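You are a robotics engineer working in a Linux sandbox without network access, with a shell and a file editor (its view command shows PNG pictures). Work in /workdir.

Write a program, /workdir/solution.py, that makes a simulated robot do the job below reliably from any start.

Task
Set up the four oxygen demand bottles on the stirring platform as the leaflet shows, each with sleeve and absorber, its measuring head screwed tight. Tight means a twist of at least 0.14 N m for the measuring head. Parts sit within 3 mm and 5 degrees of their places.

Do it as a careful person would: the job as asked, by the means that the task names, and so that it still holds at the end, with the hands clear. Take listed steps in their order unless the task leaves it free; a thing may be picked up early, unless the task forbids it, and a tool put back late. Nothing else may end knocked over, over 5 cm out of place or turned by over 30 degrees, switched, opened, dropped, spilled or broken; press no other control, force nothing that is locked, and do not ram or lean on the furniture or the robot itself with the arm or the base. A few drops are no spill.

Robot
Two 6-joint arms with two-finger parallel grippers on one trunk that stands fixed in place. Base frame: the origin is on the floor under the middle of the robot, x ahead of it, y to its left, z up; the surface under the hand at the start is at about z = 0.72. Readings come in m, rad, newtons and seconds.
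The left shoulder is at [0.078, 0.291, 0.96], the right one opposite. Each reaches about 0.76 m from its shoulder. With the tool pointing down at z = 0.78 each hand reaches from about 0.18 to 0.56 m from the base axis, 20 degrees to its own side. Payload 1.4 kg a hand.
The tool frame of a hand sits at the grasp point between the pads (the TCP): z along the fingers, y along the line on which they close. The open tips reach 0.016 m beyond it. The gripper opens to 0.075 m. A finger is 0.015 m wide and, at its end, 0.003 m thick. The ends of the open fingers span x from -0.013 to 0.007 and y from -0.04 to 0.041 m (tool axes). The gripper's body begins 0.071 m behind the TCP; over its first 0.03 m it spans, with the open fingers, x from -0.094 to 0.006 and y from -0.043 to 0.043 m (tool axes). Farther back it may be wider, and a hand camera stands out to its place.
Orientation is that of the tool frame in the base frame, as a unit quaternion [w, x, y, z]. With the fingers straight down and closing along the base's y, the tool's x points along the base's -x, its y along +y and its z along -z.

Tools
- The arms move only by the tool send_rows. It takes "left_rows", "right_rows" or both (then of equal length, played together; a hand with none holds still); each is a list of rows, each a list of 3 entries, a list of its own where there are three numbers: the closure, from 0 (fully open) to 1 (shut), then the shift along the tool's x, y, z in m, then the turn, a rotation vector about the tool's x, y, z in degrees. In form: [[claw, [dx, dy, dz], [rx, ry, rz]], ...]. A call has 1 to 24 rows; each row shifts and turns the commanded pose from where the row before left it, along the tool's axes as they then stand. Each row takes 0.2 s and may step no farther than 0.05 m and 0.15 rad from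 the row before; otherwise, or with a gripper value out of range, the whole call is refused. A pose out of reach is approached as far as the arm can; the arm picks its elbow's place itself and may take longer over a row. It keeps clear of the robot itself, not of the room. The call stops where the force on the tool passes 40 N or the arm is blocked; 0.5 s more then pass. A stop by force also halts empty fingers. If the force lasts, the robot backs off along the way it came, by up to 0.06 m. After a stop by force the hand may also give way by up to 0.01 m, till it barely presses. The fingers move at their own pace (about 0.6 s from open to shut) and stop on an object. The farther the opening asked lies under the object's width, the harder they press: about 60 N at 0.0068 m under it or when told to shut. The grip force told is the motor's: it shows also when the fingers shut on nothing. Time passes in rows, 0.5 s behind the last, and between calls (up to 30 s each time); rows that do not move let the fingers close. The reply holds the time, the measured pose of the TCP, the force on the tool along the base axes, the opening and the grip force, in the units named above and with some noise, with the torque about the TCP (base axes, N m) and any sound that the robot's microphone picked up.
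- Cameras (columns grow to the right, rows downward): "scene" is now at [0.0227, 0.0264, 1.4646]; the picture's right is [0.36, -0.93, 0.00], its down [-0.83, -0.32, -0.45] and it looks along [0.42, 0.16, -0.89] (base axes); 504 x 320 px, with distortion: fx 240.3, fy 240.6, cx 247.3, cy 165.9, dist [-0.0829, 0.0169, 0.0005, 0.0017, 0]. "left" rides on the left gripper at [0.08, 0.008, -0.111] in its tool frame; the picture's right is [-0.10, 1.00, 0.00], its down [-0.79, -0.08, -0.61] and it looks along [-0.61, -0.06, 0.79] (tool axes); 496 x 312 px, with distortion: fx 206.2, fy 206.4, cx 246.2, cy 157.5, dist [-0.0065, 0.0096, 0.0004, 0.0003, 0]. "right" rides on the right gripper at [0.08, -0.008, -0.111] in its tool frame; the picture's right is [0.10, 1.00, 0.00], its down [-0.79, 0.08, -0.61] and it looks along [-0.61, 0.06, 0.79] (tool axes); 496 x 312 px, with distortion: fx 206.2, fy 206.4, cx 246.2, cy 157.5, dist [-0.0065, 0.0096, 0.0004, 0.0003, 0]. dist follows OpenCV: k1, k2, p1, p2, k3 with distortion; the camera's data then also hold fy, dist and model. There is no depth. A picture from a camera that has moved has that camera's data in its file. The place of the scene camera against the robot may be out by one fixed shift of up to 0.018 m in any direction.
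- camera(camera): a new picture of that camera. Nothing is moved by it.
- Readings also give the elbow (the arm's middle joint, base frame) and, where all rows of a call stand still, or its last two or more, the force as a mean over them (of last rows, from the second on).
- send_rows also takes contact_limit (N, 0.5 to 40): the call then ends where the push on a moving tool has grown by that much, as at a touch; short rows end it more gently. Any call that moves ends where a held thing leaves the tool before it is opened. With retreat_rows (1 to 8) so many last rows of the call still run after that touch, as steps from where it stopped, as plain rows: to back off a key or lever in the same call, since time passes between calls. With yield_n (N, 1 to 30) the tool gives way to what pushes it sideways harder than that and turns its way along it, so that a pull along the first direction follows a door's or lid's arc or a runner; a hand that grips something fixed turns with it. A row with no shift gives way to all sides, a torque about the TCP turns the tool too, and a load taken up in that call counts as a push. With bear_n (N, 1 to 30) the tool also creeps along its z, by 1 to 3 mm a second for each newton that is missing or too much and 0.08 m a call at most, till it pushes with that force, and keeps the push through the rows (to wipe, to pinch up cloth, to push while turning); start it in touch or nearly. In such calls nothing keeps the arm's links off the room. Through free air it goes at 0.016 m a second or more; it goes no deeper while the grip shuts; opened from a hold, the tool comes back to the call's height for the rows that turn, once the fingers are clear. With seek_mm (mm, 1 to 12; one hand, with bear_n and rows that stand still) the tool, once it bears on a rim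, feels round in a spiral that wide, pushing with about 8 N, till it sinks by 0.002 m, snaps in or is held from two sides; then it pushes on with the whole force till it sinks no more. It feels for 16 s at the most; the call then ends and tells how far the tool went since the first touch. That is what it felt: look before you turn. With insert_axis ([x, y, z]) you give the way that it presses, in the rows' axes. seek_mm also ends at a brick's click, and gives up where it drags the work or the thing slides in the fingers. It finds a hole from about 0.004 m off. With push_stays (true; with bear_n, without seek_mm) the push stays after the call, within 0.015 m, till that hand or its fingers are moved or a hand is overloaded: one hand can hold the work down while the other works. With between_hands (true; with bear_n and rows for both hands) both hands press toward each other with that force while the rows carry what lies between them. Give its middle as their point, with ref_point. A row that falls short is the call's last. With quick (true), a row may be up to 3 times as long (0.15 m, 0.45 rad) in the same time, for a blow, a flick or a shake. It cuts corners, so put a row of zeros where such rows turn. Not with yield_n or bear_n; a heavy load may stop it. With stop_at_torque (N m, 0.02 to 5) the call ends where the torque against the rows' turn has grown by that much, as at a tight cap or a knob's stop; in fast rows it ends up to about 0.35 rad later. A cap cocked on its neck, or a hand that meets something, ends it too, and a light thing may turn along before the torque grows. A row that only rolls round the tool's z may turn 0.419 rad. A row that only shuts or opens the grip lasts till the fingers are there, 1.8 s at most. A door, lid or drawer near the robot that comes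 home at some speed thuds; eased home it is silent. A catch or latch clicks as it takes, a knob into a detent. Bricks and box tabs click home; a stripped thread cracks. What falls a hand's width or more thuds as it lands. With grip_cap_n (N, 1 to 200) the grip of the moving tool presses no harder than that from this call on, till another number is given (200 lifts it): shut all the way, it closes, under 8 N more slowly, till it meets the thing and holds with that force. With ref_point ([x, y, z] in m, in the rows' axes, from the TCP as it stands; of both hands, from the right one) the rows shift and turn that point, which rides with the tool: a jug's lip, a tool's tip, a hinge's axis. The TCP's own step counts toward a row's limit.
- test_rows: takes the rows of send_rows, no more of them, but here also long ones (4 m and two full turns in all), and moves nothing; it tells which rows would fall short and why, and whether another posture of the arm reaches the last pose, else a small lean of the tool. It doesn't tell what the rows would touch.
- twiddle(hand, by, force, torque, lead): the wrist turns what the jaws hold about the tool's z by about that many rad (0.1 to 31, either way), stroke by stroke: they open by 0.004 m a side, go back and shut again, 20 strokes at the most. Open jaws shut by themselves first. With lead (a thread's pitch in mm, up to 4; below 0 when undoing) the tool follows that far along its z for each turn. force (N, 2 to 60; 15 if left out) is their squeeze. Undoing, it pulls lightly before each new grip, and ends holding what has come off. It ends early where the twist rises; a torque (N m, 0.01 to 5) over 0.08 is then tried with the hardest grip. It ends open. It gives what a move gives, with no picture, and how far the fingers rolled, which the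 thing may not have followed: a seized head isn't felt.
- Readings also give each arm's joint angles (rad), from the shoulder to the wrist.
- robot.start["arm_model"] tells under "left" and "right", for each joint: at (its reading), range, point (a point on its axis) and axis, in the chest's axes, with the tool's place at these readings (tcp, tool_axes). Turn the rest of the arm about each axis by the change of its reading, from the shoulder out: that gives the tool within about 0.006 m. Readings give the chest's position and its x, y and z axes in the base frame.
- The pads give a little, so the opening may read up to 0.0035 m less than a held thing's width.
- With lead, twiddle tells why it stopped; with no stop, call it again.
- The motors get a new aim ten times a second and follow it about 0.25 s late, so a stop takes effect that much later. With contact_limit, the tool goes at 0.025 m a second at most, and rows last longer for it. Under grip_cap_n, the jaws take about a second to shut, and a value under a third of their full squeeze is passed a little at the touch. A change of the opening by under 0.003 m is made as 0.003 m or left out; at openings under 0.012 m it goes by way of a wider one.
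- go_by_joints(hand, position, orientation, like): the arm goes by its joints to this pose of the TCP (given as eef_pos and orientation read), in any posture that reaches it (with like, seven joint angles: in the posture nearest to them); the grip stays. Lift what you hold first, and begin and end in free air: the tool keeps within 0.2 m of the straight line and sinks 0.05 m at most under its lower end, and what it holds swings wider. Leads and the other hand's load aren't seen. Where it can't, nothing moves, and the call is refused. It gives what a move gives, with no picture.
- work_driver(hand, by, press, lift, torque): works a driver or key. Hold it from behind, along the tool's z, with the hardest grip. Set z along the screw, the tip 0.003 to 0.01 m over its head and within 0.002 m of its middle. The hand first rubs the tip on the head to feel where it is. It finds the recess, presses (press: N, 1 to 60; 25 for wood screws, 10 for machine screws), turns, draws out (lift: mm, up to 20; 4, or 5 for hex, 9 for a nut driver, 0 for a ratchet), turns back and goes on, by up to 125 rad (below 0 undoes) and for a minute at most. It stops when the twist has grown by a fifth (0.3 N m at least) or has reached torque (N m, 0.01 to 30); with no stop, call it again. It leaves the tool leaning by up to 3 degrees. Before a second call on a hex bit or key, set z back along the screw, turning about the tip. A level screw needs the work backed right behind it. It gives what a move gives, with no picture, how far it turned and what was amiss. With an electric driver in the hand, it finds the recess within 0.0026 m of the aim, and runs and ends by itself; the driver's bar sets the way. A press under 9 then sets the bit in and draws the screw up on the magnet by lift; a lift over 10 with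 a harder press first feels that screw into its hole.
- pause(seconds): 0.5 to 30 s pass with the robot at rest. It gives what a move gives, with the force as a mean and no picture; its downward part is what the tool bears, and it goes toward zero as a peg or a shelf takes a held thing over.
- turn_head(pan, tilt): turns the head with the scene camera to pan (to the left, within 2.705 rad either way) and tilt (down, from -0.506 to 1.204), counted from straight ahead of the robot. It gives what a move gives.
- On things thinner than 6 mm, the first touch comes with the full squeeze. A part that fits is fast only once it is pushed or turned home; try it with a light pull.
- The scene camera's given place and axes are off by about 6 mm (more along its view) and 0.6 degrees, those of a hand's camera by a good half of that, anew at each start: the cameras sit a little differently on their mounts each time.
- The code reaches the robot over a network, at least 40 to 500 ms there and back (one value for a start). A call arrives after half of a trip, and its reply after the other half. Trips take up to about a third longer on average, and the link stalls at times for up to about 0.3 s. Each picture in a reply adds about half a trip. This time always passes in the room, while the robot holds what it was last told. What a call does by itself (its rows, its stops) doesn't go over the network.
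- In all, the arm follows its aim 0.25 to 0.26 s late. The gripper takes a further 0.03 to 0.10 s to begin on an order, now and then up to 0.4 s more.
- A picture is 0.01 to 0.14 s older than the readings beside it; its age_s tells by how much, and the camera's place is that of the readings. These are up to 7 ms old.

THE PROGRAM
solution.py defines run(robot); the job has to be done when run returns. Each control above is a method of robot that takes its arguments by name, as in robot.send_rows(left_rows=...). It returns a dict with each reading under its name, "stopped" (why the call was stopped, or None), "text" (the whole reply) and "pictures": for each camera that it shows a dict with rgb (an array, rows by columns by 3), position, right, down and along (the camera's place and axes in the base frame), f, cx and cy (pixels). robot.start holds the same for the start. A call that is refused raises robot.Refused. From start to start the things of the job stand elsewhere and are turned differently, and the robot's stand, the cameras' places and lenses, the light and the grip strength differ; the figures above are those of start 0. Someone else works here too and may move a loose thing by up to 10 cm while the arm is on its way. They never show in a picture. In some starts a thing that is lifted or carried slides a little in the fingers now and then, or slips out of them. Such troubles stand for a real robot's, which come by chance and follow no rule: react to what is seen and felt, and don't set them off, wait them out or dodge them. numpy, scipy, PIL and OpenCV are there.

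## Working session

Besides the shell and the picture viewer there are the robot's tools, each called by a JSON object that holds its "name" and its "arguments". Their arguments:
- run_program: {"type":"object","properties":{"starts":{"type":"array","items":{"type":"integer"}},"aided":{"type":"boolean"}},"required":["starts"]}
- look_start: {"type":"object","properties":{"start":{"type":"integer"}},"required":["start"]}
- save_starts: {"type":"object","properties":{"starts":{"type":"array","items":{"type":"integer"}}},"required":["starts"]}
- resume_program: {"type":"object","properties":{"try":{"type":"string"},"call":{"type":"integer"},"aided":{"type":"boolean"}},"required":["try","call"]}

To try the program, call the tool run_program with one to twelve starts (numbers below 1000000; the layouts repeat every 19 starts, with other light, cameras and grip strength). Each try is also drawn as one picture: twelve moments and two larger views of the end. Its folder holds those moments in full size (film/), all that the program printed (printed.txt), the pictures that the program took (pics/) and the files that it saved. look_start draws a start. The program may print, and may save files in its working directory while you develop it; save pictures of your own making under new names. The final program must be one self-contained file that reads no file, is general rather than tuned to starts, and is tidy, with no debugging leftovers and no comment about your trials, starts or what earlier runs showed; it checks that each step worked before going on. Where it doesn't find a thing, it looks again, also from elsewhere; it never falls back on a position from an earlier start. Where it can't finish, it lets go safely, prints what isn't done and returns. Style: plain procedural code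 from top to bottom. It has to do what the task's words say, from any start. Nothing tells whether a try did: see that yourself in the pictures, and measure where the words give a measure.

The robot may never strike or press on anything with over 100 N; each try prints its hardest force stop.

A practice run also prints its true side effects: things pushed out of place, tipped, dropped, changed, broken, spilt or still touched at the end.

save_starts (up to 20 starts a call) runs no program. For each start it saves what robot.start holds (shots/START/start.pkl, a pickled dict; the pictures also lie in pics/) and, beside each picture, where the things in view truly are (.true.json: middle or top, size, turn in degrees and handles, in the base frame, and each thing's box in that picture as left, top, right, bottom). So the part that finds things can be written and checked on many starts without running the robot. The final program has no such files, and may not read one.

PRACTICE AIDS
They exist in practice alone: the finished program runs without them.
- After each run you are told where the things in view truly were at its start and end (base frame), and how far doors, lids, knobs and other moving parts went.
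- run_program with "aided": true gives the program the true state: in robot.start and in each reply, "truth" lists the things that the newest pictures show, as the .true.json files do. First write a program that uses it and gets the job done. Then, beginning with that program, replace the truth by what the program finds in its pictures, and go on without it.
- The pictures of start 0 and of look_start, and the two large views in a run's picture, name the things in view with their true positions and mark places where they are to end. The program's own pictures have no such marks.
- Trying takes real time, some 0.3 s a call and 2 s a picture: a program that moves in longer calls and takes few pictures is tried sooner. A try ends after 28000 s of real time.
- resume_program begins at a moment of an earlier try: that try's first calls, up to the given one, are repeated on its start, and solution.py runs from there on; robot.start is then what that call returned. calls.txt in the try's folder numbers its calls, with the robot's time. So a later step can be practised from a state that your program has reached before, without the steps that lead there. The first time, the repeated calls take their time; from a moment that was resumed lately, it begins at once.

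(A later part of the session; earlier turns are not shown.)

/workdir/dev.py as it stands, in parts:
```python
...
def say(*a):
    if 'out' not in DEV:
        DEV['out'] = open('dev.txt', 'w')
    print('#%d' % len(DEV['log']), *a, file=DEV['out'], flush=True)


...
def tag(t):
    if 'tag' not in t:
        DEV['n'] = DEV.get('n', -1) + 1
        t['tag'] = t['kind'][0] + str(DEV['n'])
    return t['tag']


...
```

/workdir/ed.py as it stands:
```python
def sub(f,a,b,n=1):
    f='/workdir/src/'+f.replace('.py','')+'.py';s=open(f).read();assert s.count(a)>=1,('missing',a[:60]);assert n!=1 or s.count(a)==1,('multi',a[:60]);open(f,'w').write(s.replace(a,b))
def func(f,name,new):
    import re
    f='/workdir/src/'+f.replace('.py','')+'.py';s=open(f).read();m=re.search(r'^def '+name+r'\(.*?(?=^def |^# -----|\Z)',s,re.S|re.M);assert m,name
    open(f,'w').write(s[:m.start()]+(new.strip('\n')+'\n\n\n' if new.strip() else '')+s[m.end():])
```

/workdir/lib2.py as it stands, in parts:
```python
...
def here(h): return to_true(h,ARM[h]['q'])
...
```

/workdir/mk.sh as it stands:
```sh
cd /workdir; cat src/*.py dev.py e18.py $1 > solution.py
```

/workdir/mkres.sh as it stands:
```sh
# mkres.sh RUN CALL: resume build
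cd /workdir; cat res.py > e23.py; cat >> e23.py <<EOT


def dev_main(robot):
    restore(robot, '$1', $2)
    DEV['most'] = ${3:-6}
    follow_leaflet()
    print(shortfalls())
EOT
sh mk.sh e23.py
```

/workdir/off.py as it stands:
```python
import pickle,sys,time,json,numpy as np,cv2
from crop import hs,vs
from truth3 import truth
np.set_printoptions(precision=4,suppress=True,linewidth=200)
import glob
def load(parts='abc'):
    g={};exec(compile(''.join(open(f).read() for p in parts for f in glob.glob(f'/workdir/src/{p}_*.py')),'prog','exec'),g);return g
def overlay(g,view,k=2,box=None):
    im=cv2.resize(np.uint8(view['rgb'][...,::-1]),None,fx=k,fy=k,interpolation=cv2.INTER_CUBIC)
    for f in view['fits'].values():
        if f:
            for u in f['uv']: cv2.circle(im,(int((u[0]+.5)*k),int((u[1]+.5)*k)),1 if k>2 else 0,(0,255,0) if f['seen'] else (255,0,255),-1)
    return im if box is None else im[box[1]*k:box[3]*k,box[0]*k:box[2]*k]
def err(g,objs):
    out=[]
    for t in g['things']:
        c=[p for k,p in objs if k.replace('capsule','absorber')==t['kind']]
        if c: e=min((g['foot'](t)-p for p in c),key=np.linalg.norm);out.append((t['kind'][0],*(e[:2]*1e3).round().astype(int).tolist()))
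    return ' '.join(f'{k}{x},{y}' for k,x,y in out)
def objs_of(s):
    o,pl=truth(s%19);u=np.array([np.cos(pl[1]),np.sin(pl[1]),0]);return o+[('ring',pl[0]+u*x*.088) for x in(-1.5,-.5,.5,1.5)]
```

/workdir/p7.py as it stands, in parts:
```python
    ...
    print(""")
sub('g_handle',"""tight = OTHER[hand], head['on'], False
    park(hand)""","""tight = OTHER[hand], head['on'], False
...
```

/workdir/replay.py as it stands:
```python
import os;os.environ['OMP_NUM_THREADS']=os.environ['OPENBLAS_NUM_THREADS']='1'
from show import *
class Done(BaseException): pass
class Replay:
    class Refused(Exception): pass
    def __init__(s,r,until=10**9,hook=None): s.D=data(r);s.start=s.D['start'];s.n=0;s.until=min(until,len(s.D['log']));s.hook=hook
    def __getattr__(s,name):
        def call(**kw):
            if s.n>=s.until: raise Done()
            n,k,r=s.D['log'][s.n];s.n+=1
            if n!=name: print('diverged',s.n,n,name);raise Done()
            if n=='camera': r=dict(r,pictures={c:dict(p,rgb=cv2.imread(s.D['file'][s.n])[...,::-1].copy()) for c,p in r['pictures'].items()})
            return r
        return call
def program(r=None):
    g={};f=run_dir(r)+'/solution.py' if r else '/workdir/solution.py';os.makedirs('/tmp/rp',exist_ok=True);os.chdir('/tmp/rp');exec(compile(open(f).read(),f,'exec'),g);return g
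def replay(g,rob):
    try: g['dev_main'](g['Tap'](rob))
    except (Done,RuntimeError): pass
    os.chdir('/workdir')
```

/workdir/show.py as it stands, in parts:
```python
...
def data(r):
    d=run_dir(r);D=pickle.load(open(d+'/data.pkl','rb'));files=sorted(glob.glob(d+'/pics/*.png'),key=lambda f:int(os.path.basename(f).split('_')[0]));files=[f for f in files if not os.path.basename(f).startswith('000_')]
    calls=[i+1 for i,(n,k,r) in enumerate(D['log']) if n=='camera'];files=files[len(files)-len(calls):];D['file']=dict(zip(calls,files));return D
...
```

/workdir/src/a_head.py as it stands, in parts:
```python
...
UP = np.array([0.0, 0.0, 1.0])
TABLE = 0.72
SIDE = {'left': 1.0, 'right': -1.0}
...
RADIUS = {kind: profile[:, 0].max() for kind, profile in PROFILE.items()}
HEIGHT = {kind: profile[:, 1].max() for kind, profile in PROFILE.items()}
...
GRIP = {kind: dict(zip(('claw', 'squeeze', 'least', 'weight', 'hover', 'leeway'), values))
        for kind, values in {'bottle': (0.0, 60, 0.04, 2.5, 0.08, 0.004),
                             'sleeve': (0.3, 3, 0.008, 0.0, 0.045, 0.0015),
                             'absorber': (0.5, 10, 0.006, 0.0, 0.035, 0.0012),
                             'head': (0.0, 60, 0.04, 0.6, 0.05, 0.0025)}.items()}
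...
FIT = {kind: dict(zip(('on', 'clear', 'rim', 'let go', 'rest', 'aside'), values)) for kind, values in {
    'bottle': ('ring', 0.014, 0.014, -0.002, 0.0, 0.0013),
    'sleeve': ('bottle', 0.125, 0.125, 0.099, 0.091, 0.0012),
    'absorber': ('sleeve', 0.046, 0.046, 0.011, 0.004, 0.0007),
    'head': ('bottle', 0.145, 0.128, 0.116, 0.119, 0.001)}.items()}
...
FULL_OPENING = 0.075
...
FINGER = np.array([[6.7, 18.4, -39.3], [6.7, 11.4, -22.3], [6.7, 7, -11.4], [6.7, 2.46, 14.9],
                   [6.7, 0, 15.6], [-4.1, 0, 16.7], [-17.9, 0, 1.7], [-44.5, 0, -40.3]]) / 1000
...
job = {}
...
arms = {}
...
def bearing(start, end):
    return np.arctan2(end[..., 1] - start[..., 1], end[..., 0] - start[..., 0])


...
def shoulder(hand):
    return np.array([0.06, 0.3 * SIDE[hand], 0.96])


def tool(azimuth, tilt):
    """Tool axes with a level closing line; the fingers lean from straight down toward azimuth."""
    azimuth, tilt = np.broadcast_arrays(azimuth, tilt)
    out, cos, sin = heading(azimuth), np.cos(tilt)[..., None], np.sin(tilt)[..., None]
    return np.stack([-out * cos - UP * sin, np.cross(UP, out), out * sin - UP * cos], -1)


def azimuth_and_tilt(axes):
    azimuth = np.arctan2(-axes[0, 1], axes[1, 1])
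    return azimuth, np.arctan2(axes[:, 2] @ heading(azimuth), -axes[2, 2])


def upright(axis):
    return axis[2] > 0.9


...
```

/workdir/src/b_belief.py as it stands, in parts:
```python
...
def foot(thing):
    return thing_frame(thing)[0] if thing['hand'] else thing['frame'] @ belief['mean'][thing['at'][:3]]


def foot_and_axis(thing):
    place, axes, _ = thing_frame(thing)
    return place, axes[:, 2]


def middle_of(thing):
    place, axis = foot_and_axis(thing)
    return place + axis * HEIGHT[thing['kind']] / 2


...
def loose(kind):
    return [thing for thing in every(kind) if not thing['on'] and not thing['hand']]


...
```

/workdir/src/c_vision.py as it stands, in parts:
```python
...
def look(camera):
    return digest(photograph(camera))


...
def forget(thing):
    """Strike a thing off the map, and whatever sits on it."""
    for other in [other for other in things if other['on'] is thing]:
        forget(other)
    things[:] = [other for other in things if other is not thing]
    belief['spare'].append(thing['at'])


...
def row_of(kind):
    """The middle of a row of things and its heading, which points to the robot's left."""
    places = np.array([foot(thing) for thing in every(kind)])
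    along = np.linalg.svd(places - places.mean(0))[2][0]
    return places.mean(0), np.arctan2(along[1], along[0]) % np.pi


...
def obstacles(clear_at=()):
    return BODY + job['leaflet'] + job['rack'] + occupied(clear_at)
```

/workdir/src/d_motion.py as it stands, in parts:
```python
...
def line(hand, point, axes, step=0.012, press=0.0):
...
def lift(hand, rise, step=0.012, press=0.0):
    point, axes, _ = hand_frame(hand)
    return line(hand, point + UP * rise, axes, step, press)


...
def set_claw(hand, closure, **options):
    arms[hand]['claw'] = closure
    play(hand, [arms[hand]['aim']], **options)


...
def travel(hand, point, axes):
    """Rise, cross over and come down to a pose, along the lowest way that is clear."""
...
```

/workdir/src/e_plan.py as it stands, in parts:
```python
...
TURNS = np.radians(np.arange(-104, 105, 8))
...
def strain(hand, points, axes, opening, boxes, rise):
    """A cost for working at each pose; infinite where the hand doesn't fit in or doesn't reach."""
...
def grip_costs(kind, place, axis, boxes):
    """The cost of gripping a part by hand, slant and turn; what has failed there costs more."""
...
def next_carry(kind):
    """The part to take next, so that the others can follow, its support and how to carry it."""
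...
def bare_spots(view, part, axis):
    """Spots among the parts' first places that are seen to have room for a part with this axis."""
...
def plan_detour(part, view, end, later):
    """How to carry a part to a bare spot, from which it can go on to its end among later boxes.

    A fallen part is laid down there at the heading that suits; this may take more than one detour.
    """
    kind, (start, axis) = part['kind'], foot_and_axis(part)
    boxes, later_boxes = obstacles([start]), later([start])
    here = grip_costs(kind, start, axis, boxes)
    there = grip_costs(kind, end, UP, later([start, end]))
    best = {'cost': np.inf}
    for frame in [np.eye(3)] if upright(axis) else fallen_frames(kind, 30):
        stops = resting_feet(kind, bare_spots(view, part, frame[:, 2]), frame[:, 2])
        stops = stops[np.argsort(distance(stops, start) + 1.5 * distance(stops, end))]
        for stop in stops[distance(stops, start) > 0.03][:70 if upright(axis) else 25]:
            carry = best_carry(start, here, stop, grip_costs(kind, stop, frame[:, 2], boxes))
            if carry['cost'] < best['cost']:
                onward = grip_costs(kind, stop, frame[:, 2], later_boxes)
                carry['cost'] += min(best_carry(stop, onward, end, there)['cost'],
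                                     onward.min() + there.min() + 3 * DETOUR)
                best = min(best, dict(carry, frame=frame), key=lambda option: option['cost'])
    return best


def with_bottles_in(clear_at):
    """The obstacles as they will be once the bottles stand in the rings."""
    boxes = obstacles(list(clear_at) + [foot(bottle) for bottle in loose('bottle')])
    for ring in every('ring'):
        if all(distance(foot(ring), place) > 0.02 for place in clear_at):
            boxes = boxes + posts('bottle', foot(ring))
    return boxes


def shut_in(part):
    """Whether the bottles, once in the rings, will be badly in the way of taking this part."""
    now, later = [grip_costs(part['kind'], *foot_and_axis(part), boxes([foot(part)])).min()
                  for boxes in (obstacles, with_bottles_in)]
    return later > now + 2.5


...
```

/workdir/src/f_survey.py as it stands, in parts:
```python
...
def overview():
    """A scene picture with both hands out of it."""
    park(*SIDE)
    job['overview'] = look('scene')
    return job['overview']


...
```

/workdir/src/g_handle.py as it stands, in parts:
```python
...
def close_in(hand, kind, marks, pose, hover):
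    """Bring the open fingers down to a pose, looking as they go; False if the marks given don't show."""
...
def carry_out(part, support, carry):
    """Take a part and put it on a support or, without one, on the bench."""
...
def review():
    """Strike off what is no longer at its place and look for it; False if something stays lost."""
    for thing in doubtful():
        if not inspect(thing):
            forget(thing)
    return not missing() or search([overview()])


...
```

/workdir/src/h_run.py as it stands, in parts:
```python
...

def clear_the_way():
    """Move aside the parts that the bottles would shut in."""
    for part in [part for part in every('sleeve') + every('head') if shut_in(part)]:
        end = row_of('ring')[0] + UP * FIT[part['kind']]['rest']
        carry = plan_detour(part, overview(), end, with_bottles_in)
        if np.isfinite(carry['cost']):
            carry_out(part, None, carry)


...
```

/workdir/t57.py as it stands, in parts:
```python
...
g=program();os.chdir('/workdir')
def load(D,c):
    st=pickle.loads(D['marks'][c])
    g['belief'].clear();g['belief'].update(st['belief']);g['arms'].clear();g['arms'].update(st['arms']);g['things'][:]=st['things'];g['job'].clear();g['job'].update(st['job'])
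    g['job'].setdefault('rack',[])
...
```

View /workdir/v/x.png

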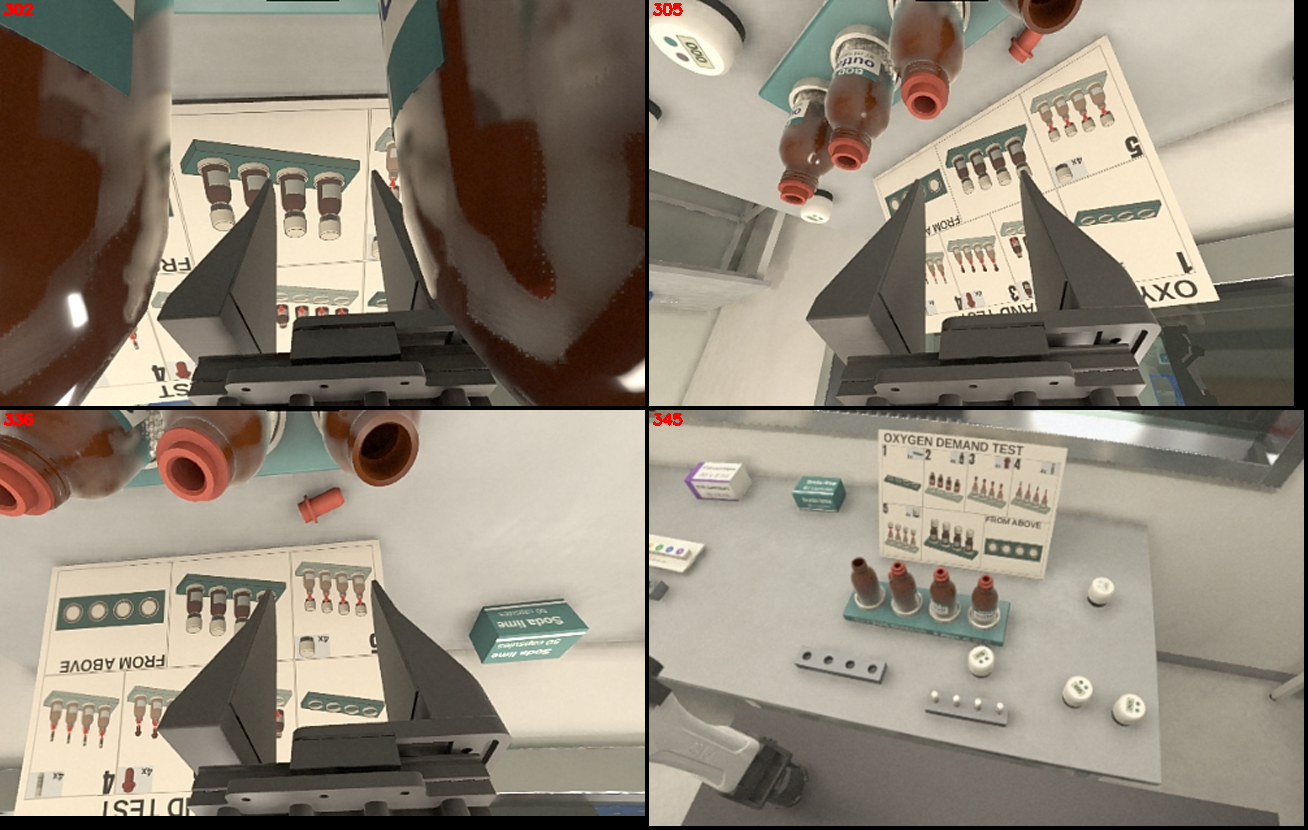

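```bash
cd /workdir && cat > t61.py <<'E'
from t57 import *
rng=np.random.default_rng(0);G=g;UP=g['UP']
from collections import Counter
def free_costs(kind,mid,axis,boxes,az_of):
    best=np.inf
    for hand in g['SIDE']:
        az=g['bearing'](g['shoulder'](hand),mid)+g['TURNS'];tilt=np.radians(np.arange(-20,71,10))[:,None]
        axes=g['tool'](az,tilt);off=np.abs(axes[0,:,:,1]@axis)
        tips=(g['FINGER'][4:7]@axes[...,2,:,None])[...,0].min(-1)
        P=mid-axes[...,2]*0.012;P[...,2]=0.72+(0.003 if kind!='head' else 0.015)-tips
        c=g['strain'](hand,P,axes,0.075,boxes,.05)+np.where(az_of(off),0,np.inf)
        best=min(best,c.min())
    return best
C=Counter()
for d in sorted(glob.glob('runs/043*')+glob.glob('runs/039*')):
    r=os.path.basename(d);D=data(r)
    if not D['marks']: continue
    for c in D['marks']:
        load(D,c)
        if all(b['on'] for b in g['every']('bottle')): break
    else: continue
    out=[]
    for kind in('sleeve','head','absorber'):
        n=Counter()
        for part in g['loose'](kind):
            for _ in range(8):
                mid=g['foot'](part)+g['heading'](np.float64(rng.uniform(0,6.28)))*rng.uniform(.03,.1)
                boxes=g['obstacles']([g['foot'](part)])
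                if g['box_gap'](mid[None,None]*[1,1,0]+UP*.72,0.025,boxes)[0]<0: continue
                fr=g['tool'](rng.uniform(0,6.28),np.radians(180-g['FALLEN'][kind][0]));ax=fr[:,2]
                ft=g['resting_feet'](kind,mid,ax);n['n']+=1
                if np.isfinite(g['grip_costs'](kind,ft,ax,boxes).min()): continue
                n['bad']+=1;mid=ft+ax*g['HEIGHT'][kind]/2
                n['end']+=np.isfinite(free_costs(kind,mid,ax,boxes,lambda o:o>.93))
                n['any']+=np.isfinite(free_costs(kind,mid,ax,boxes,lambda o:o>-1))
                n['upright']+=np.isfinite(g['grip_costs'](kind,g['resting_feet'](kind,mid,UP),UP,boxes).min())
        out.append('%s %d bad %d end %d any %d up %d'%(kind,n['n'],n['bad'],n['end'],n['any'],n['upright']))
        for k,v in n.items(): C[kind,k]+=int(v)
    print(r,' | '.join(out))
print(C)
E
python3 t61.py
```

```text
039_start1995 sleeve 23 bad 3 end 3 any 3 up 3 | head 27 bad 10 end 6 any 7 up 10 | absorber 24 bad 3 end 3 any 3 up 3
039_start1996 sleeve 24 bad 2 end 1 any 2 up 2 | head 31 bad 3 end 3 any 3 up 3 | absorber 19 bad 2 end 1 any 2 up 2
039_start1999 sleeve 24 bad 4 end 3 any 3 up 4 | head 29 bad 3 end 3 any 3 up 3 | absorber 11 bad 6 end 3 any 3 up 6
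039_start2004 sleeve 29 bad 4 end 4 any 4 up 4 | head 28 bad 10 end 5 any 6 up 10 | absorber 23 bad 1 end 1 any 1 up 1
043_start5702 sleeve 26 bad 4 end 2 any 2 up 4 | head 30 bad 7 end 5 any 5 up 6 | absorber 11 bad 4 end 2 any 4 up 4
043_start5705 sleeve 25 bad 6 end 4 any 5 up 6 | head 27 bad 2 end 2 any 2 up 2 | absorber 8 bad 2 end 1 any 2 up 2
043_start5706 sleeve 21 bad 0 end 0 any 0 up 0 | head 25 bad 3 end 3 any 3 up 3 | absorber 5 bad 2 end 2 any 2 up 2
043_start5707 sleeve 23 bad 4 end 1 any 2 up 2 | head 31 bad 8 end 7 any 8 up 8 | absorber 11 bad 4 end 1 any 2 up 4
043_start5711 sleeve 23 bad 3 end 1 any 2 up 3 | head 30 bad 1 end 1 any 1 up 1 | absorber 19 bad 4 end 2 any 2 up 4
043_start5712 sleeve 23 bad 3 end 1 any 2 up 3 | head 25 bad 1 end 1 any 1 up 1 | absorber 10 bad 4 end 1 any 1 up 4
043_start5713 sleeve 12 bad 5 end 2 any 3 up 5 | head 26 bad 6 end 5 any 6 up 6 | absorber 3 bad 3 end 0 any 2 up 3
043_start5714 sleeve 18 bad 2 end 1 any 1 up 2 | head 20 bad 0 end 0 any 0 up 0 | absorber 4 bad 2 end 0 any 1 up 2
043_start5715 sleeve 31 bad 1 end 1 any 1 up 1 | head 24 bad 5 end 5 any 5 up 5 | absorber 11 bad 0 end 0 any 0 up 0
Counter({('head', 'n'): 353, ('sleeve', 'n'): 302, ('absorber', 'n'): 159, ('head', 'bad'): 59, ('head', 'upright'): 58, ('head', 'any'): 50, ('head', 'end'): 46, ('sleeve', 'bad'): 41, ('sleeve', 'upright'): 39, ('absorber', 'bad'): 37, ('absorber', 'upright'): 37, ('sleeve', 'any'): 30, ('absorber', 'any'): 25, ('sleeve', 'end'): 24, ('absorber', 'end'): 17})
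```

```bash
cd /workdir && python3 - <<'E'
from ed import *
sub('e_plan','''    here = grip_costs(kind, start, axis, boxes)
    there = grip_costs(kind, end, UP, later([start, end]))
    best = {'cost': np.inf}
''','''    here = grip_costs(kind, start, axis, boxes)
    there = grip_costs(kind, end, UP, later([start, end]))
    best = {'cost': np.inf}
    if np.isinf(here.min()):
        return best
''')
sub('e_plan','''def with_bottles_in(clear_at):''','''def pinch_pose(middle, azimuth, tilt):
    """The hand's pose for pinching a fallen part from any side, with the tips low over the bench."""
    axes = tool(azimuth, tilt)
    point = middle - axes[..., 2] * 0.01
    tips = (axes[..., 2, :] @ FINGER[4:7].T).min(-1)
    point[..., 2] = max(middle[2] - 0.013, TABLE + 0.003) - tips
    return point, axes


def plan_shift(part, view):
    """How to pinch a fallen part, best by its ends, and the pose that lays it out in the open."""
    kind, (start, axis), middle = part['kind'], foot_and_axis(part), middle_of(part)
    boxes, best = obstacles([start]), (np.inf, None)
    spots = bare_spots(view, part, UP) + UP * (middle[2] - TABLE)
    for hand, tilt in itertools.product(SIDE, np.arange(-0.3, 1.1, 0.15)):
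        takes = bearing(shoulder(hand), middle) + TURNS
        askew = takes - bearing(start, middle)
        width = HEIGHT[kind] * np.abs(np.sin(askew)) + 2 * RADIUS[kind] * np.abs(np.cos(askew))
        costs = strain(hand, *pinch_pose(middle, takes, tilt), FULL_OPENING, boxes, 0.05)
        costs += np.where(width < 0.066, 2 * np.sin(2 * askew) ** 2, np.inf) + job['random'].random()
        for spot in spots if costs.min() < best[0] else []:
            gives = bearing(shoulder(hand), spot) + TURNS
            points, axes = pinch_pose(spot, gives, tilt)
            room = strain(hand, points, axes, FULL_OPENING, boxes, 0.05)
            room += np.minimum(room, 4).mean() + np.sin(TURNS - askew[costs.argmin()]) ** 2
            end = points[room.argmin()], axes[room.argmin()]
            option = (costs.min() + room.min(), (hand, takes[costs.argmin()], tilt, end))
            best = min(best, option, key=lambda option: option[0])
    return best[1]


def with_bottles_in(clear_at):''')
sub('e_plan',"kind, (start, axis), middle = part['kind'], foot_and_axis(part), middle_of(part)","kind, start, middle = part['kind'], foot(part), middle_of(part)")
func('g_handle','fill','''def shift(part):
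    """Lay a fallen part that can't be gripped squarely out in the open, to be sought anew there."""
    kind, plan = part['kind'], plan_shift(part, overview())
    if not plan:
        return
    hand, azimuth, tilt, (point, axes) = plan
    set_claw(hand, 0.0, grip_cap_n=GRIP[kind]['squeeze'])
    if not close_in(hand, kind, [part], lambda: pinch_pose(middle_of(part), azimuth, tilt), 0.05):
        return
    set_claw(hand, 1.0)
    forget(part)
    lift(hand, 0.06, 0.008)
    if arms[hand]['opening'] > GRIP[kind]['least'] and travel(hand, point + UP * 0.05, axes):
        look(hand)
        line(hand, point + UP * 0.003, axes, 0.008)
    set_claw(hand, 0.0)
    lift(hand, 0.05, 0.008)


def fill(kind):
    """Bring a part of this kind to the next support that waits for one, or else a step nearer."""
    part, support, carry = next_carry(kind)
    if not carry['direct']:
        support, carry = None, plan_detour(part, overview(), carry['end'], obstacles)
    if np.isfinite(carry['cost']):
        carry_out(part, support, carry)
    elif kind != 'bottle' and not upright(foot_and_axis(part)[1]):
        shift(part)
''')
s=open('e18.py').read()+"\nspy('plan_shift', lambda r, part, view: say('SHIFT', tag(part), r and (r[0], np.degrees(r[1:3]).round(), r[3][0], np.degrees(azimuth_and_tilt(r[3][1])).round())))\n";open('e18.py','w').write(s)
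E
sh mk.sh; cat > t62.py <<'E'
from t57 import *
for d in sorted(glob.glob('runs/043*')+glob.glob('runs/039*')):
    r=os.path.basename(d);D=data(r)
    if not D['marks']: continue
    load(D,min(D['marks']));out=[]
    for p in g['every']('sleeve')+g['every']('head'):
        a,b=[g['grip_costs'](p['kind'],*g['foot_and_axis'](p),f([g['foot'](p)])).min() for f in(g['obstacles'],g['with_bottles_in'])]
        if b>a+.2: out.append((p['kind'],g['foot'](p)[:2].round(2).tolist(),round(float(a),1),round(float(b),1)))
    print(r,out)
E
python3 t62.py; cat res.py; python3 -c "
from show import *
print(list(data('043_start5712')['marks']))"
```

```text
039_start1995 []
039_start1996 []
039_start1999 []
039_start2004 []
043_start5702 []
043_start5705 [('sleeve', [0.59, 0.33], 0.1, 0.3)]
043_start5706 []
043_start5707 [('sleeve', [0.58, 0.2], 0.1, 0.9)]
043_start5711 [('sleeve', [0.61, 0.0], 0.3, 1.0)]
043_start5712 [('sleeve', [0.6, 0.23], 0.1, 2.0)]
043_start5713 [('sleeve', [0.2, 0.29], 0.9, 1.4)]
043_start5714 [('sleeve', [0.53, 0.32], 0.1, 0.3), ('sleeve', [0.29, 0.36], 0.2, 0.5)]
043_start5715 [('head', [0.63, -0.05], 0.4, 0.8)]


def restore(robot, run, call):
    S = pickle.loads(pickle.load(open('/workdir/runs/%s/data.pkl' % run, 'rb'))['marks'][call])
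    belief.update(S['belief']); arms.update(S['arms']); things[:] = S['things']; job.update(S['job'], robot=robot)
    job['overview'] = S['overview']
    for arm in arms.values():
        arm.setdefault('adrift', False)
    if 'rack' not in job:
        p = job['homes'][np.abs(job['homes'][:, 2] - 0.727) < 0.003]
        a = np.linalg.svd(p - p.mean(0))[2][0]
        job['rack'] = [[*p.mean(0)[:2], np.arctan2(a[1], a[0]), 0.087, 0.023, 0.0, TABLE + 0.028]]
    DEV['n'] = max(int(t['tag'][1:]) for t in things)
    take_readings(robot.start)
[26, 57, 99, 142, 177, 213, 255, 296, 341, 345, 346, 347, 348, 349, 350, 351, 352, 353, 354, 355]
```

```bash
cd /workdir && python3 - <<'E'
from ed import *
sub('e_plan','later > now + 2.5','later > now + 1.2')
E
cat > t63.py <<'E'
from t57 import *
r='043_start5712';D=data(r);load(D,345)
g['job']['robot']=Replay(r);g['job']['robot'].n=345
v=g['overview']();p=g['loose']('sleeve')[0];t=time.time();print(g['plan_shift'](p,v),time.time()-t)
E
sh mk.sh; python3 t63.py; sh mkres.sh 043_start5712 341
```

```text
None 0.047110557556152344
```

```bash
cd /workdir && sh mk.sh; cat >> t63.py <<'E'
mid=g['middle_of'](p);boxes=g['obstacles']([g['foot'](p)]);print(mid,len(g['bare_spots'](v,p,g['UP'])));print(np.array(g['job']['leaflet']))
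for hand in g['SIDE']:
  for tilt in np.arange(0.15,1.1,.15):
    az=g['bearing'](g['shoulder'](hand),mid)+g['TURNS'][7:-7];P,A=g['pinch_pose'](mid,az,tilt);c,rr=g['arm_balls'](hand,P,A,.075)
    m=g['joint_margin'](hand,P,A)
    if m.max()>0: print(hand,round(tilt,2),'m',(m*100).round().astype(int),'things',(g['box_gap'](c,rr,g['occupied']([g['foot'](p)]))*1e3).round().astype(int),'leaf',(g['box_gap'](c,rr,g['job']['leaflet'])*1e3).round().astype(int).min(),'tab',((c[...,2]-rr).min()-.72).round(4))
E
python3 t63.py
```

```text
None 0.05281400680541992
[0.5784 0.3088 0.7324] 61
[[0.7374 0.1719 1.6276 0.18   0.07   0.03   0.79  ]
 [0.7577 0.1731 1.6276 0.18   0.0497 0.03   0.86  ]
 [0.7779 0.1742 1.6276 0.18   0.0294 0.03   0.93  ]
 [0.7982 0.1754 1.6276 0.18   0.0091 0.03   1.    ]]
left 0.15 m [15 14 12 11 11 10 10 11 11 12 13 15 16] things [ -3  -9 -19 -26 -25 -17  -8  -5 -14 -22 -30 -21 -11] leaf -14 tab 0.0034
left 0.3 m [51 54 56 58 60 60 61 60 60 58 56 54 51] things [ -4  -4 -16 -24 -24 -15  -3   0 -14 -26 -27 -21  -8] leaf -9 tab 0.0042
left 0.45 m [73 79 83 87 89 91 91 90 89 87 83 79 73] things [ -5  -4 -16 -24 -23 -15  -2   3 -11 -20 -24 -17  -5] leaf -3 tab 0.0048
left 0.6 m [ 81  87  94  98 100 100 101 100 100  98  96  94  90] things [ -6  -6 -16 -23 -22 -15  -2   2 -11 -21 -27 -18  -8] leaf 2 tab 0.0054
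left 0.75 m [ 68  76  85  95 104 104 104 104 104 102  94  85  77] things [ -7  -6 -16 -25 -24 -15  -6  -7 -15 -24 -30 -18 -13] leaf 8 tab 0.0058
left 0.9 m [55 65 76 88 92 89 89 90 92 96 84 74 64] things [-15 -17 -25 -34 -34 -24 -16 -15 -20 -35 -40 -26 -22] leaf 15 tab 0.0061
left 1.05 m [43 54 67 74 66 62 60 62 67 75 75 63 51] things [-22 -23 -33 -39 -38 -32 -23 -21 -27 -36 -43 -35 -25] leaf 17 tab -0.0142
```

```bash
cd /workdir && python3 - <<'E'
from ed import *
sub('e_plan','''    for hand, tilt in itertools.product(SIDE, np.arange(-0.3, 1.1, 0.15)):
        takes = bearing(shoulder(hand), middle) + TURNS
''','''    for hand, tilt in itertools.product(SIDE, job['random'].uniform(-0.3, 1.1, 40)):
        takes = bearing(shoulder(hand), middle) + TURNS + job['random'].uniform(-0.07, 0.07)
''')
sub('e_plan',"np.inf) + job['random'].random()","np.inf)")
sub('e_plan','''    """Whether the bottles, once in the rings, will be badly in the way of taking this part."""''','''    """Whether it will be much harder to take this part once the bottles are in the rings."""''')
sub('e_plan','return later > now + 1.2','return later >= now + 1.2')
func('g_handle','fill','''def move_aside(part, end, later):
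    """Bring a part to where it is easier to take; False if there is no way to."""
    carry = plan_detour(part, overview(), end, later)
    if np.isfinite(carry['cost']):
        carry_out(part, None, carry)
        return True
    return part['kind'] != 'bottle' and not upright(foot_and_axis(part)[1]) and shift(part)


def fill(kind):
    """Bring a part of this kind to the next support that waits for one, or else a step nearer."""
    part, support, carry = next_carry(kind)
    if carry['direct']:
        carry_out(part, support, carry)
    else:
        move_aside(part, carry['end'], obstacles)
''')
func('g_handle','shift','''def shift(part):
    """Try to lay a part that can't be gripped squarely out in the open; False if there is no way."""
    kind, plan = part['kind'], plan_shift(part, overview())
    if not plan:
        return False
    hand, azimuth, tilt, (point, axes) = plan
    set_claw(hand, 0.0, grip_cap_n=GRIP[kind]['squeeze'])
    if close_in(hand, kind, [part], lambda: pinch_pose(middle_of(part), azimuth, tilt), 0.05):
        set_claw(hand, 1.0)
        forget(part)
        lift(hand, 0.06, 0.008)
        if arms[hand]['opening'] > GRIP[kind]['least'] and travel(hand, point + UP * 0.05, axes):
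            look(hand)
            line(hand, point + UP * 0.003, axes, 0.008)
        set_claw(hand, 0.0)
        lift(hand, 0.05, 0.008)
    return True
''')
func('g_handle','clear_the_way','''def clear_the_way():
    """Move aside the parts that the bottles would shut in."""
    for _ in range(6):
        review()
        if not any(move_aside(part, row_of('ring')[0] + UP * FIT[kind]['rest'], with_bottles_in)
                   for kind in ('sleeve', 'head') for part in loose(kind) if shut_in(part)):
            return
''')
E
sh mk.sh; python3 t63.py | head -3
```

```text
('left', np.float64(0.11317246784132641), np.float64(0.40296029533649386), (array([0.4666, 0.5714, 0.74  ]), array([[ 0.3768, -0.9123, -0.1606],
       [-0.8392, -0.4096,  0.3577],
       [-0.3921,  0.    , -0.9199]]))) 0.669508695602417Traceback (most recent call last):
  File "<stdin>", line 45, in <module>
  File "/workdir/ed.py", line 5, in func
    f='/workdir/src/'+f.replace('.py','')+'.py';s=open(f).read();m=re.search(r'^def '+name+r'\(.*?(?=^def |^# -----|\Z)',s,re.S|re.M);assert m,name
                                                                                                                                             ^
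AssertionError: clear_the_way
```

```bash
cd /workdir && python3 - <<'E'
from ed import *
func('h_run','clear_the_way','''def clear_the_way():
    """Move aside the parts that the bottles would shut in."""
    for _ in range(6):
        review()
        if not any(move_aside(part, row_of('ring')[0] + UP * FIT[kind]['rest'], with_bottles_in)
                   for kind in ('sleeve', 'head') for part in loose(kind) if shut_in(part)):
            return
''')
E
sh mk.sh; python3 sim.py 12 | cut -c1-300; sh mkres.sh 043_start5712 341
```

```text
== 12
Not done: the head at [0.49 0.07] is not known to be tight; the head at [0.49 0.07] is no longer seen on its bottle; the head at [0.49 0.33] is not known to be tight; the head at [0.49 0.33] is no longer seen on its bottle; the head at [0.49 0.25] is not known to be tight; the head at [0.49 0.25] is
calls 1067 cpu 66
4 4 4 0 {'thing': (0.003, 522), 'body': (0.021, 317), 'table': (0.023, 565), 'arm': (0.008, 529)} 1395
```

{"name": "resume_program", "arguments": {"try": "043_start5712", "call": 341, "aided": true}}

```text
start 5712: the program ran to its end; ended at 546 s after 0 calls; force stops 0; side effects: none; picture: runs/044_start5712/film.png
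truly, at the start (base frame, m): stirring platform middle [0.486, 0.203, 0.741], turned -90.0 degrees; oxygen demand bottle middle [0.674, 0.5, 0.782], turned -40.0 degrees; rubber sleeve middle [0.56, 0.492, 0.743], turned 177.0 degrees; absorber capsule middle [0.279, 0.128, 0.752], turned -89.0 degrees; oxygen demand bottle middle [0.43, 0.721, 0.782], turned 143.0 degrees; rubber sleeve middle [0.592, 0.216, 0.743], turned -29.0 degrees; absorber capsule middle [0.279, 0.086, 0.752], turned -89.0 degrees; oxygen demand bottle middle [0.41, 0.621, 0.782], turned 106.0 degrees; rubber sleeve middle [0.335, 0.597, 0.743], turned 102.0 degrees; absorber capsule middle [0.28, 0.044, 0.752], turned -89.0 degrees; oxygen demand bottle middle [0.451, 0.5, 0.782], turned -19.0 degrees; rubber sleeve middle [0.375, 0.377, 0.743], turned -28.0 degrees; absorber capsule middle [0.281, 0.002, 0.752], turned -89.0 degrees; measuring head middle [0.348, -0.144, 0.747], turned 47.0 degrees; measuring head middle [0.376, 0.056, 0.747], turned -48.0 degrees; measuring head middle [0.61, -0.184, 0.747], turned 167.0 degrees
truly, at the end (base frame, m): stirring platform middle [0.486, 0.203, 0.741], turned -90.0 degrees; oxygen demand bottle middle [0.486, 0.159, 0.81], turned -117.0 degrees; rubber sleeve middle [0.485, 0.248, 0.862], turned 143.0 degrees; absorber capsule middle [0.279, 0.128, 0.752], turned -89.0 degrees; oxygen demand bottle middle [0.485, 0.247, 0.81], turned 42.0 degrees; rubber sleeve middle [0.578, 0.303, 0.733], turned -8.0 degrees; absorber capsule middle [0.279, 0.086, 0.752], turned -89.0 degrees; oxygen demand bottle middle [0.486, 0.335, 0.81], turned 116.0 degrees; rubber sleeve middle [0.486, 0.07, 0.862], turned 25.0 degrees; absorber capsule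 middle [0.28, 0.044, 0.752], turned -89.0 degrees; oxygen demand bottle middle [0.487, 0.071, 0.81], turned -74.0 degrees; rubber sleeve middle [0.486, 0.16, 0.862], turned -59.0 degrees; absorber capsule middle [0.281, 0.002, 0.752], turned -89.0 degrees; measuring head middle [0.348, -0.144, 0.747], turned 47.0 degrees; measuring head middle [0.376, 0.056, 0.747], turned -48.0 degrees; measuring head middle [0.61, -0.184, 0.747], turned 167.0 degrees
2', 341)
    ~~~~~~~^^^^^^^^^^^^^^^^^^^^^^^^^^^^^
  File "solution.py", line 2348, in restore
    DEV['n'] = max(int(t['tag'][1:]) for t in things)
               ~~~^^^^^^^^^^^^^^^^^^^^^^^^^^^^^^^^^^^
  File "solution.py", line 2348, in <genexpr>
    DEV['n'] = max(int(t['tag'][1:]) for t in things)
                       ~^^^^^^^
KeyError: 'tag'

calls 0 cpu 0
```

```bash
cd /workdir && sed -i "s/int(t\['tag'\]\[1:\])/int(t.get('tag', 'x0')[1:])/" res.py && sh mkres.sh 043_start5712 341
```

```text
(no output)
```

{"name": "resume_program", "arguments": {"try": "043_start5712", "call": 341, "aided": true}}

```text
start 5712: the program ran to its end; ended at 2303 s after 1030 calls; force stops 0; side effects: none; picture: runs/045_start5712/film.png
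truly, at the start (base frame, m): stirring platform middle [0.486, 0.203, 0.741], turned -90.0 degrees; oxygen demand bottle middle [0.674, 0.5, 0.782], turned -40.0 degrees; rubber sleeve middle [0.56, 0.492, 0.743], turned 177.0 degrees; absorber capsule middle [0.279, 0.128, 0.752], turned -89.0 degrees; oxygen demand bottle middle [0.43, 0.721, 0.782], turned 143.0 degrees; rubber sleeve middle [0.592, 0.216, 0.743], turned -29.0 degrees; absorber capsule middle [0.279, 0.086, 0.752], turned -89.0 degrees; oxygen demand bottle middle [0.41, 0.621, 0.782], turned 106.0 degrees; rubber sleeve middle [0.335, 0.597, 0.743], turned 102.0 degrees; absorber capsule middle [0.28, 0.044, 0.752], turned -89.0 degrees; oxygen demand bottle middle [0.451, 0.5, 0.782], turned -19.0 degrees; rubber sleeve middle [0.375, 0.377, 0.743], turned -28.0 degrees; absorber capsule middle [0.281, 0.002, 0.752], turned -89.0 degrees; measuring head middle [0.348, -0.144, 0.747], turned 47.0 degrees; measuring head middle [0.376, 0.056, 0.747], turned -48.0 degrees; measuring head middle [0.61, -0.184, 0.747], turned 167.0 degrees
truly, at the end (base frame, m): stirring platform middle [0.486, 0.203, 0.741], turned -90.0 degrees; oxygen demand bottle middle [0.486, 0.158, 0.81], turned 115.0 degrees; oxygen demand bottle middle [0.486, 0.246, 0.81], turned -89.0 degrees; oxygen demand bottle middle [0.484, 0.335, 0.81], turned -13.0 degrees; oxygen demand bottle middle [0.488, 0.071, 0.81], turned 157.0 degrees; measuring head middle [0.486, 0.246, 0.886], turned -81.0 degrees; measuring head middle [0.488, 0.071, 0.886], turned -152.0 degrees; measuring head middle [0.486, 0.158, 0.886], turned 82.0 degrees; measuring head middle [0.484, 0.335, 0.886], turned -59.0 degrees; sleeve holder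 middle [0.318, 0.35, 0.731], turned -90.0 degrees
search ['sleeve'] 26; []
calls 1030 cpu 46
```

```bash
cd /workdir; grep -v "look\|line_up\|lower\|let_go\|turn \|regrip" runs/045_start5712/dev.txt | cut -c1-160 | head -30; N=1 K=1.2 C=3 python3 show.py 045_start5712 $(grep "look" runs/045_start5712/dev.txt | head -5 | sed 's/#\([0-9]*\).*/\1/' | tail -4 | tr '\n' ' ')
```

```text
#5 SHIFT s20 ('left', array([ 6., 31.]), array([0.4671, 0.5702, 0.7398]), array([114.,  31.]))
#14 close_in True left s20 [-0.2, -0.2, -1.3]
#46 fit sleeve 0.99 [0.466 0.571 0.733] [0.8  0.58 0.17]
#53 fit sleeve 1.02 [0.466 0.571 0.733] [0.8  0.58 0.17]
#53 CARRY s21 [0.4474 0.558  0.7291] b13 left [ 88.  34. -43.] 3.2
#80 close_in True left s21 [0.9, -0.3, -0.1]
#82 take True s21 open 0.0301 6.0
#108 seated True s21 [1.0, 0.3, -0.0] [0. 0.] TRUE 0.839 0
#108 CARRY a17 [0.2787 0.0934 0.727 ] s21 left [ 24. -59.   5.] 0.4
#123 close_in True left a17 [0.5, 0.1, 0.9]
#125 take True a17 open 0.0112 7.5
#158 seated True a17 [-0.1, 0.0, 0.0] [0. 0.] TRUE 0.843 0
#158 CARRY a18 [0.2792 0.0513 0.727 ] s11 left [ 28. -57.  -6.] 0.4
#171 close_in True left a18 [0.7, 0.2, -0.5]
#173 take True a18 open 0.0112 11.8
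#196 seated True a18 [0.0, 0.0, 0.0] [0. 0.] TRUE 0.843 0
#196 CARRY a16 [0.2796 0.0095 0.727 ] s10 left [ 32. -61. -17.] 0.4
#212 close_in True left a16 [-0.3, 0.2, -1.1]
#214 take True a16 open 0.0115 7.1
#258 seated True a16 [-0.3, 0.0, 0.0] [0. 0.] TRUE 0.843 0
#258 CARRY a19 [0.2782 0.1359 0.7272] s9 right [36. 63. 41.] 0.4
#276 close_in True right a19 [-0.5, -0.0, -0.3]
#278 take True a19 open 0.0109 12.4
#303 seated True a19 [0.2, -0.0, 0.0] [0. 0.] TRUE 0.843 0
#303 CARRY h6 [ 0.3268 -0.2373  0.7198] b13 left [ 36. -64.  13.] 0.3
#315 close_in True left h6 [-0.1, 0.3, -2.2]
#317 take True h6 open 0.0511 58.5
#336 seated True h6 [1.2, -0.3, 0.0] [0. 0.]
#336 strokes ('left', array([ 25.,  69., -51.]))
#348 close_in True left h6 [0.1, 0.1, -2.1]
```

View /workdir/v/x.png

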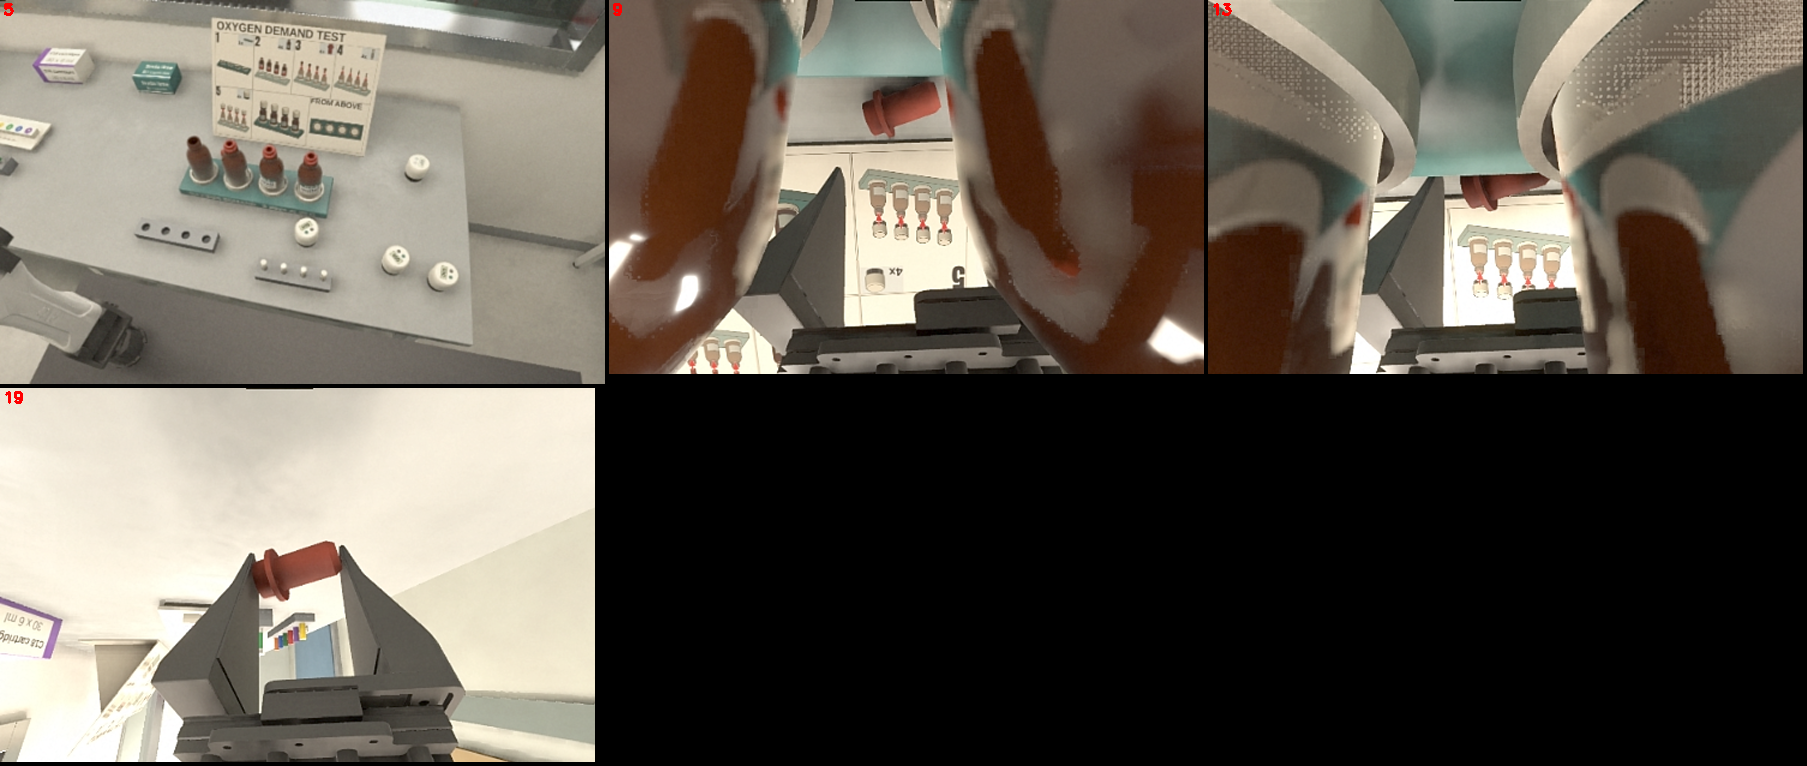

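```bash
cd /workdir && sh mk.sh
```

```text
(no output)
```

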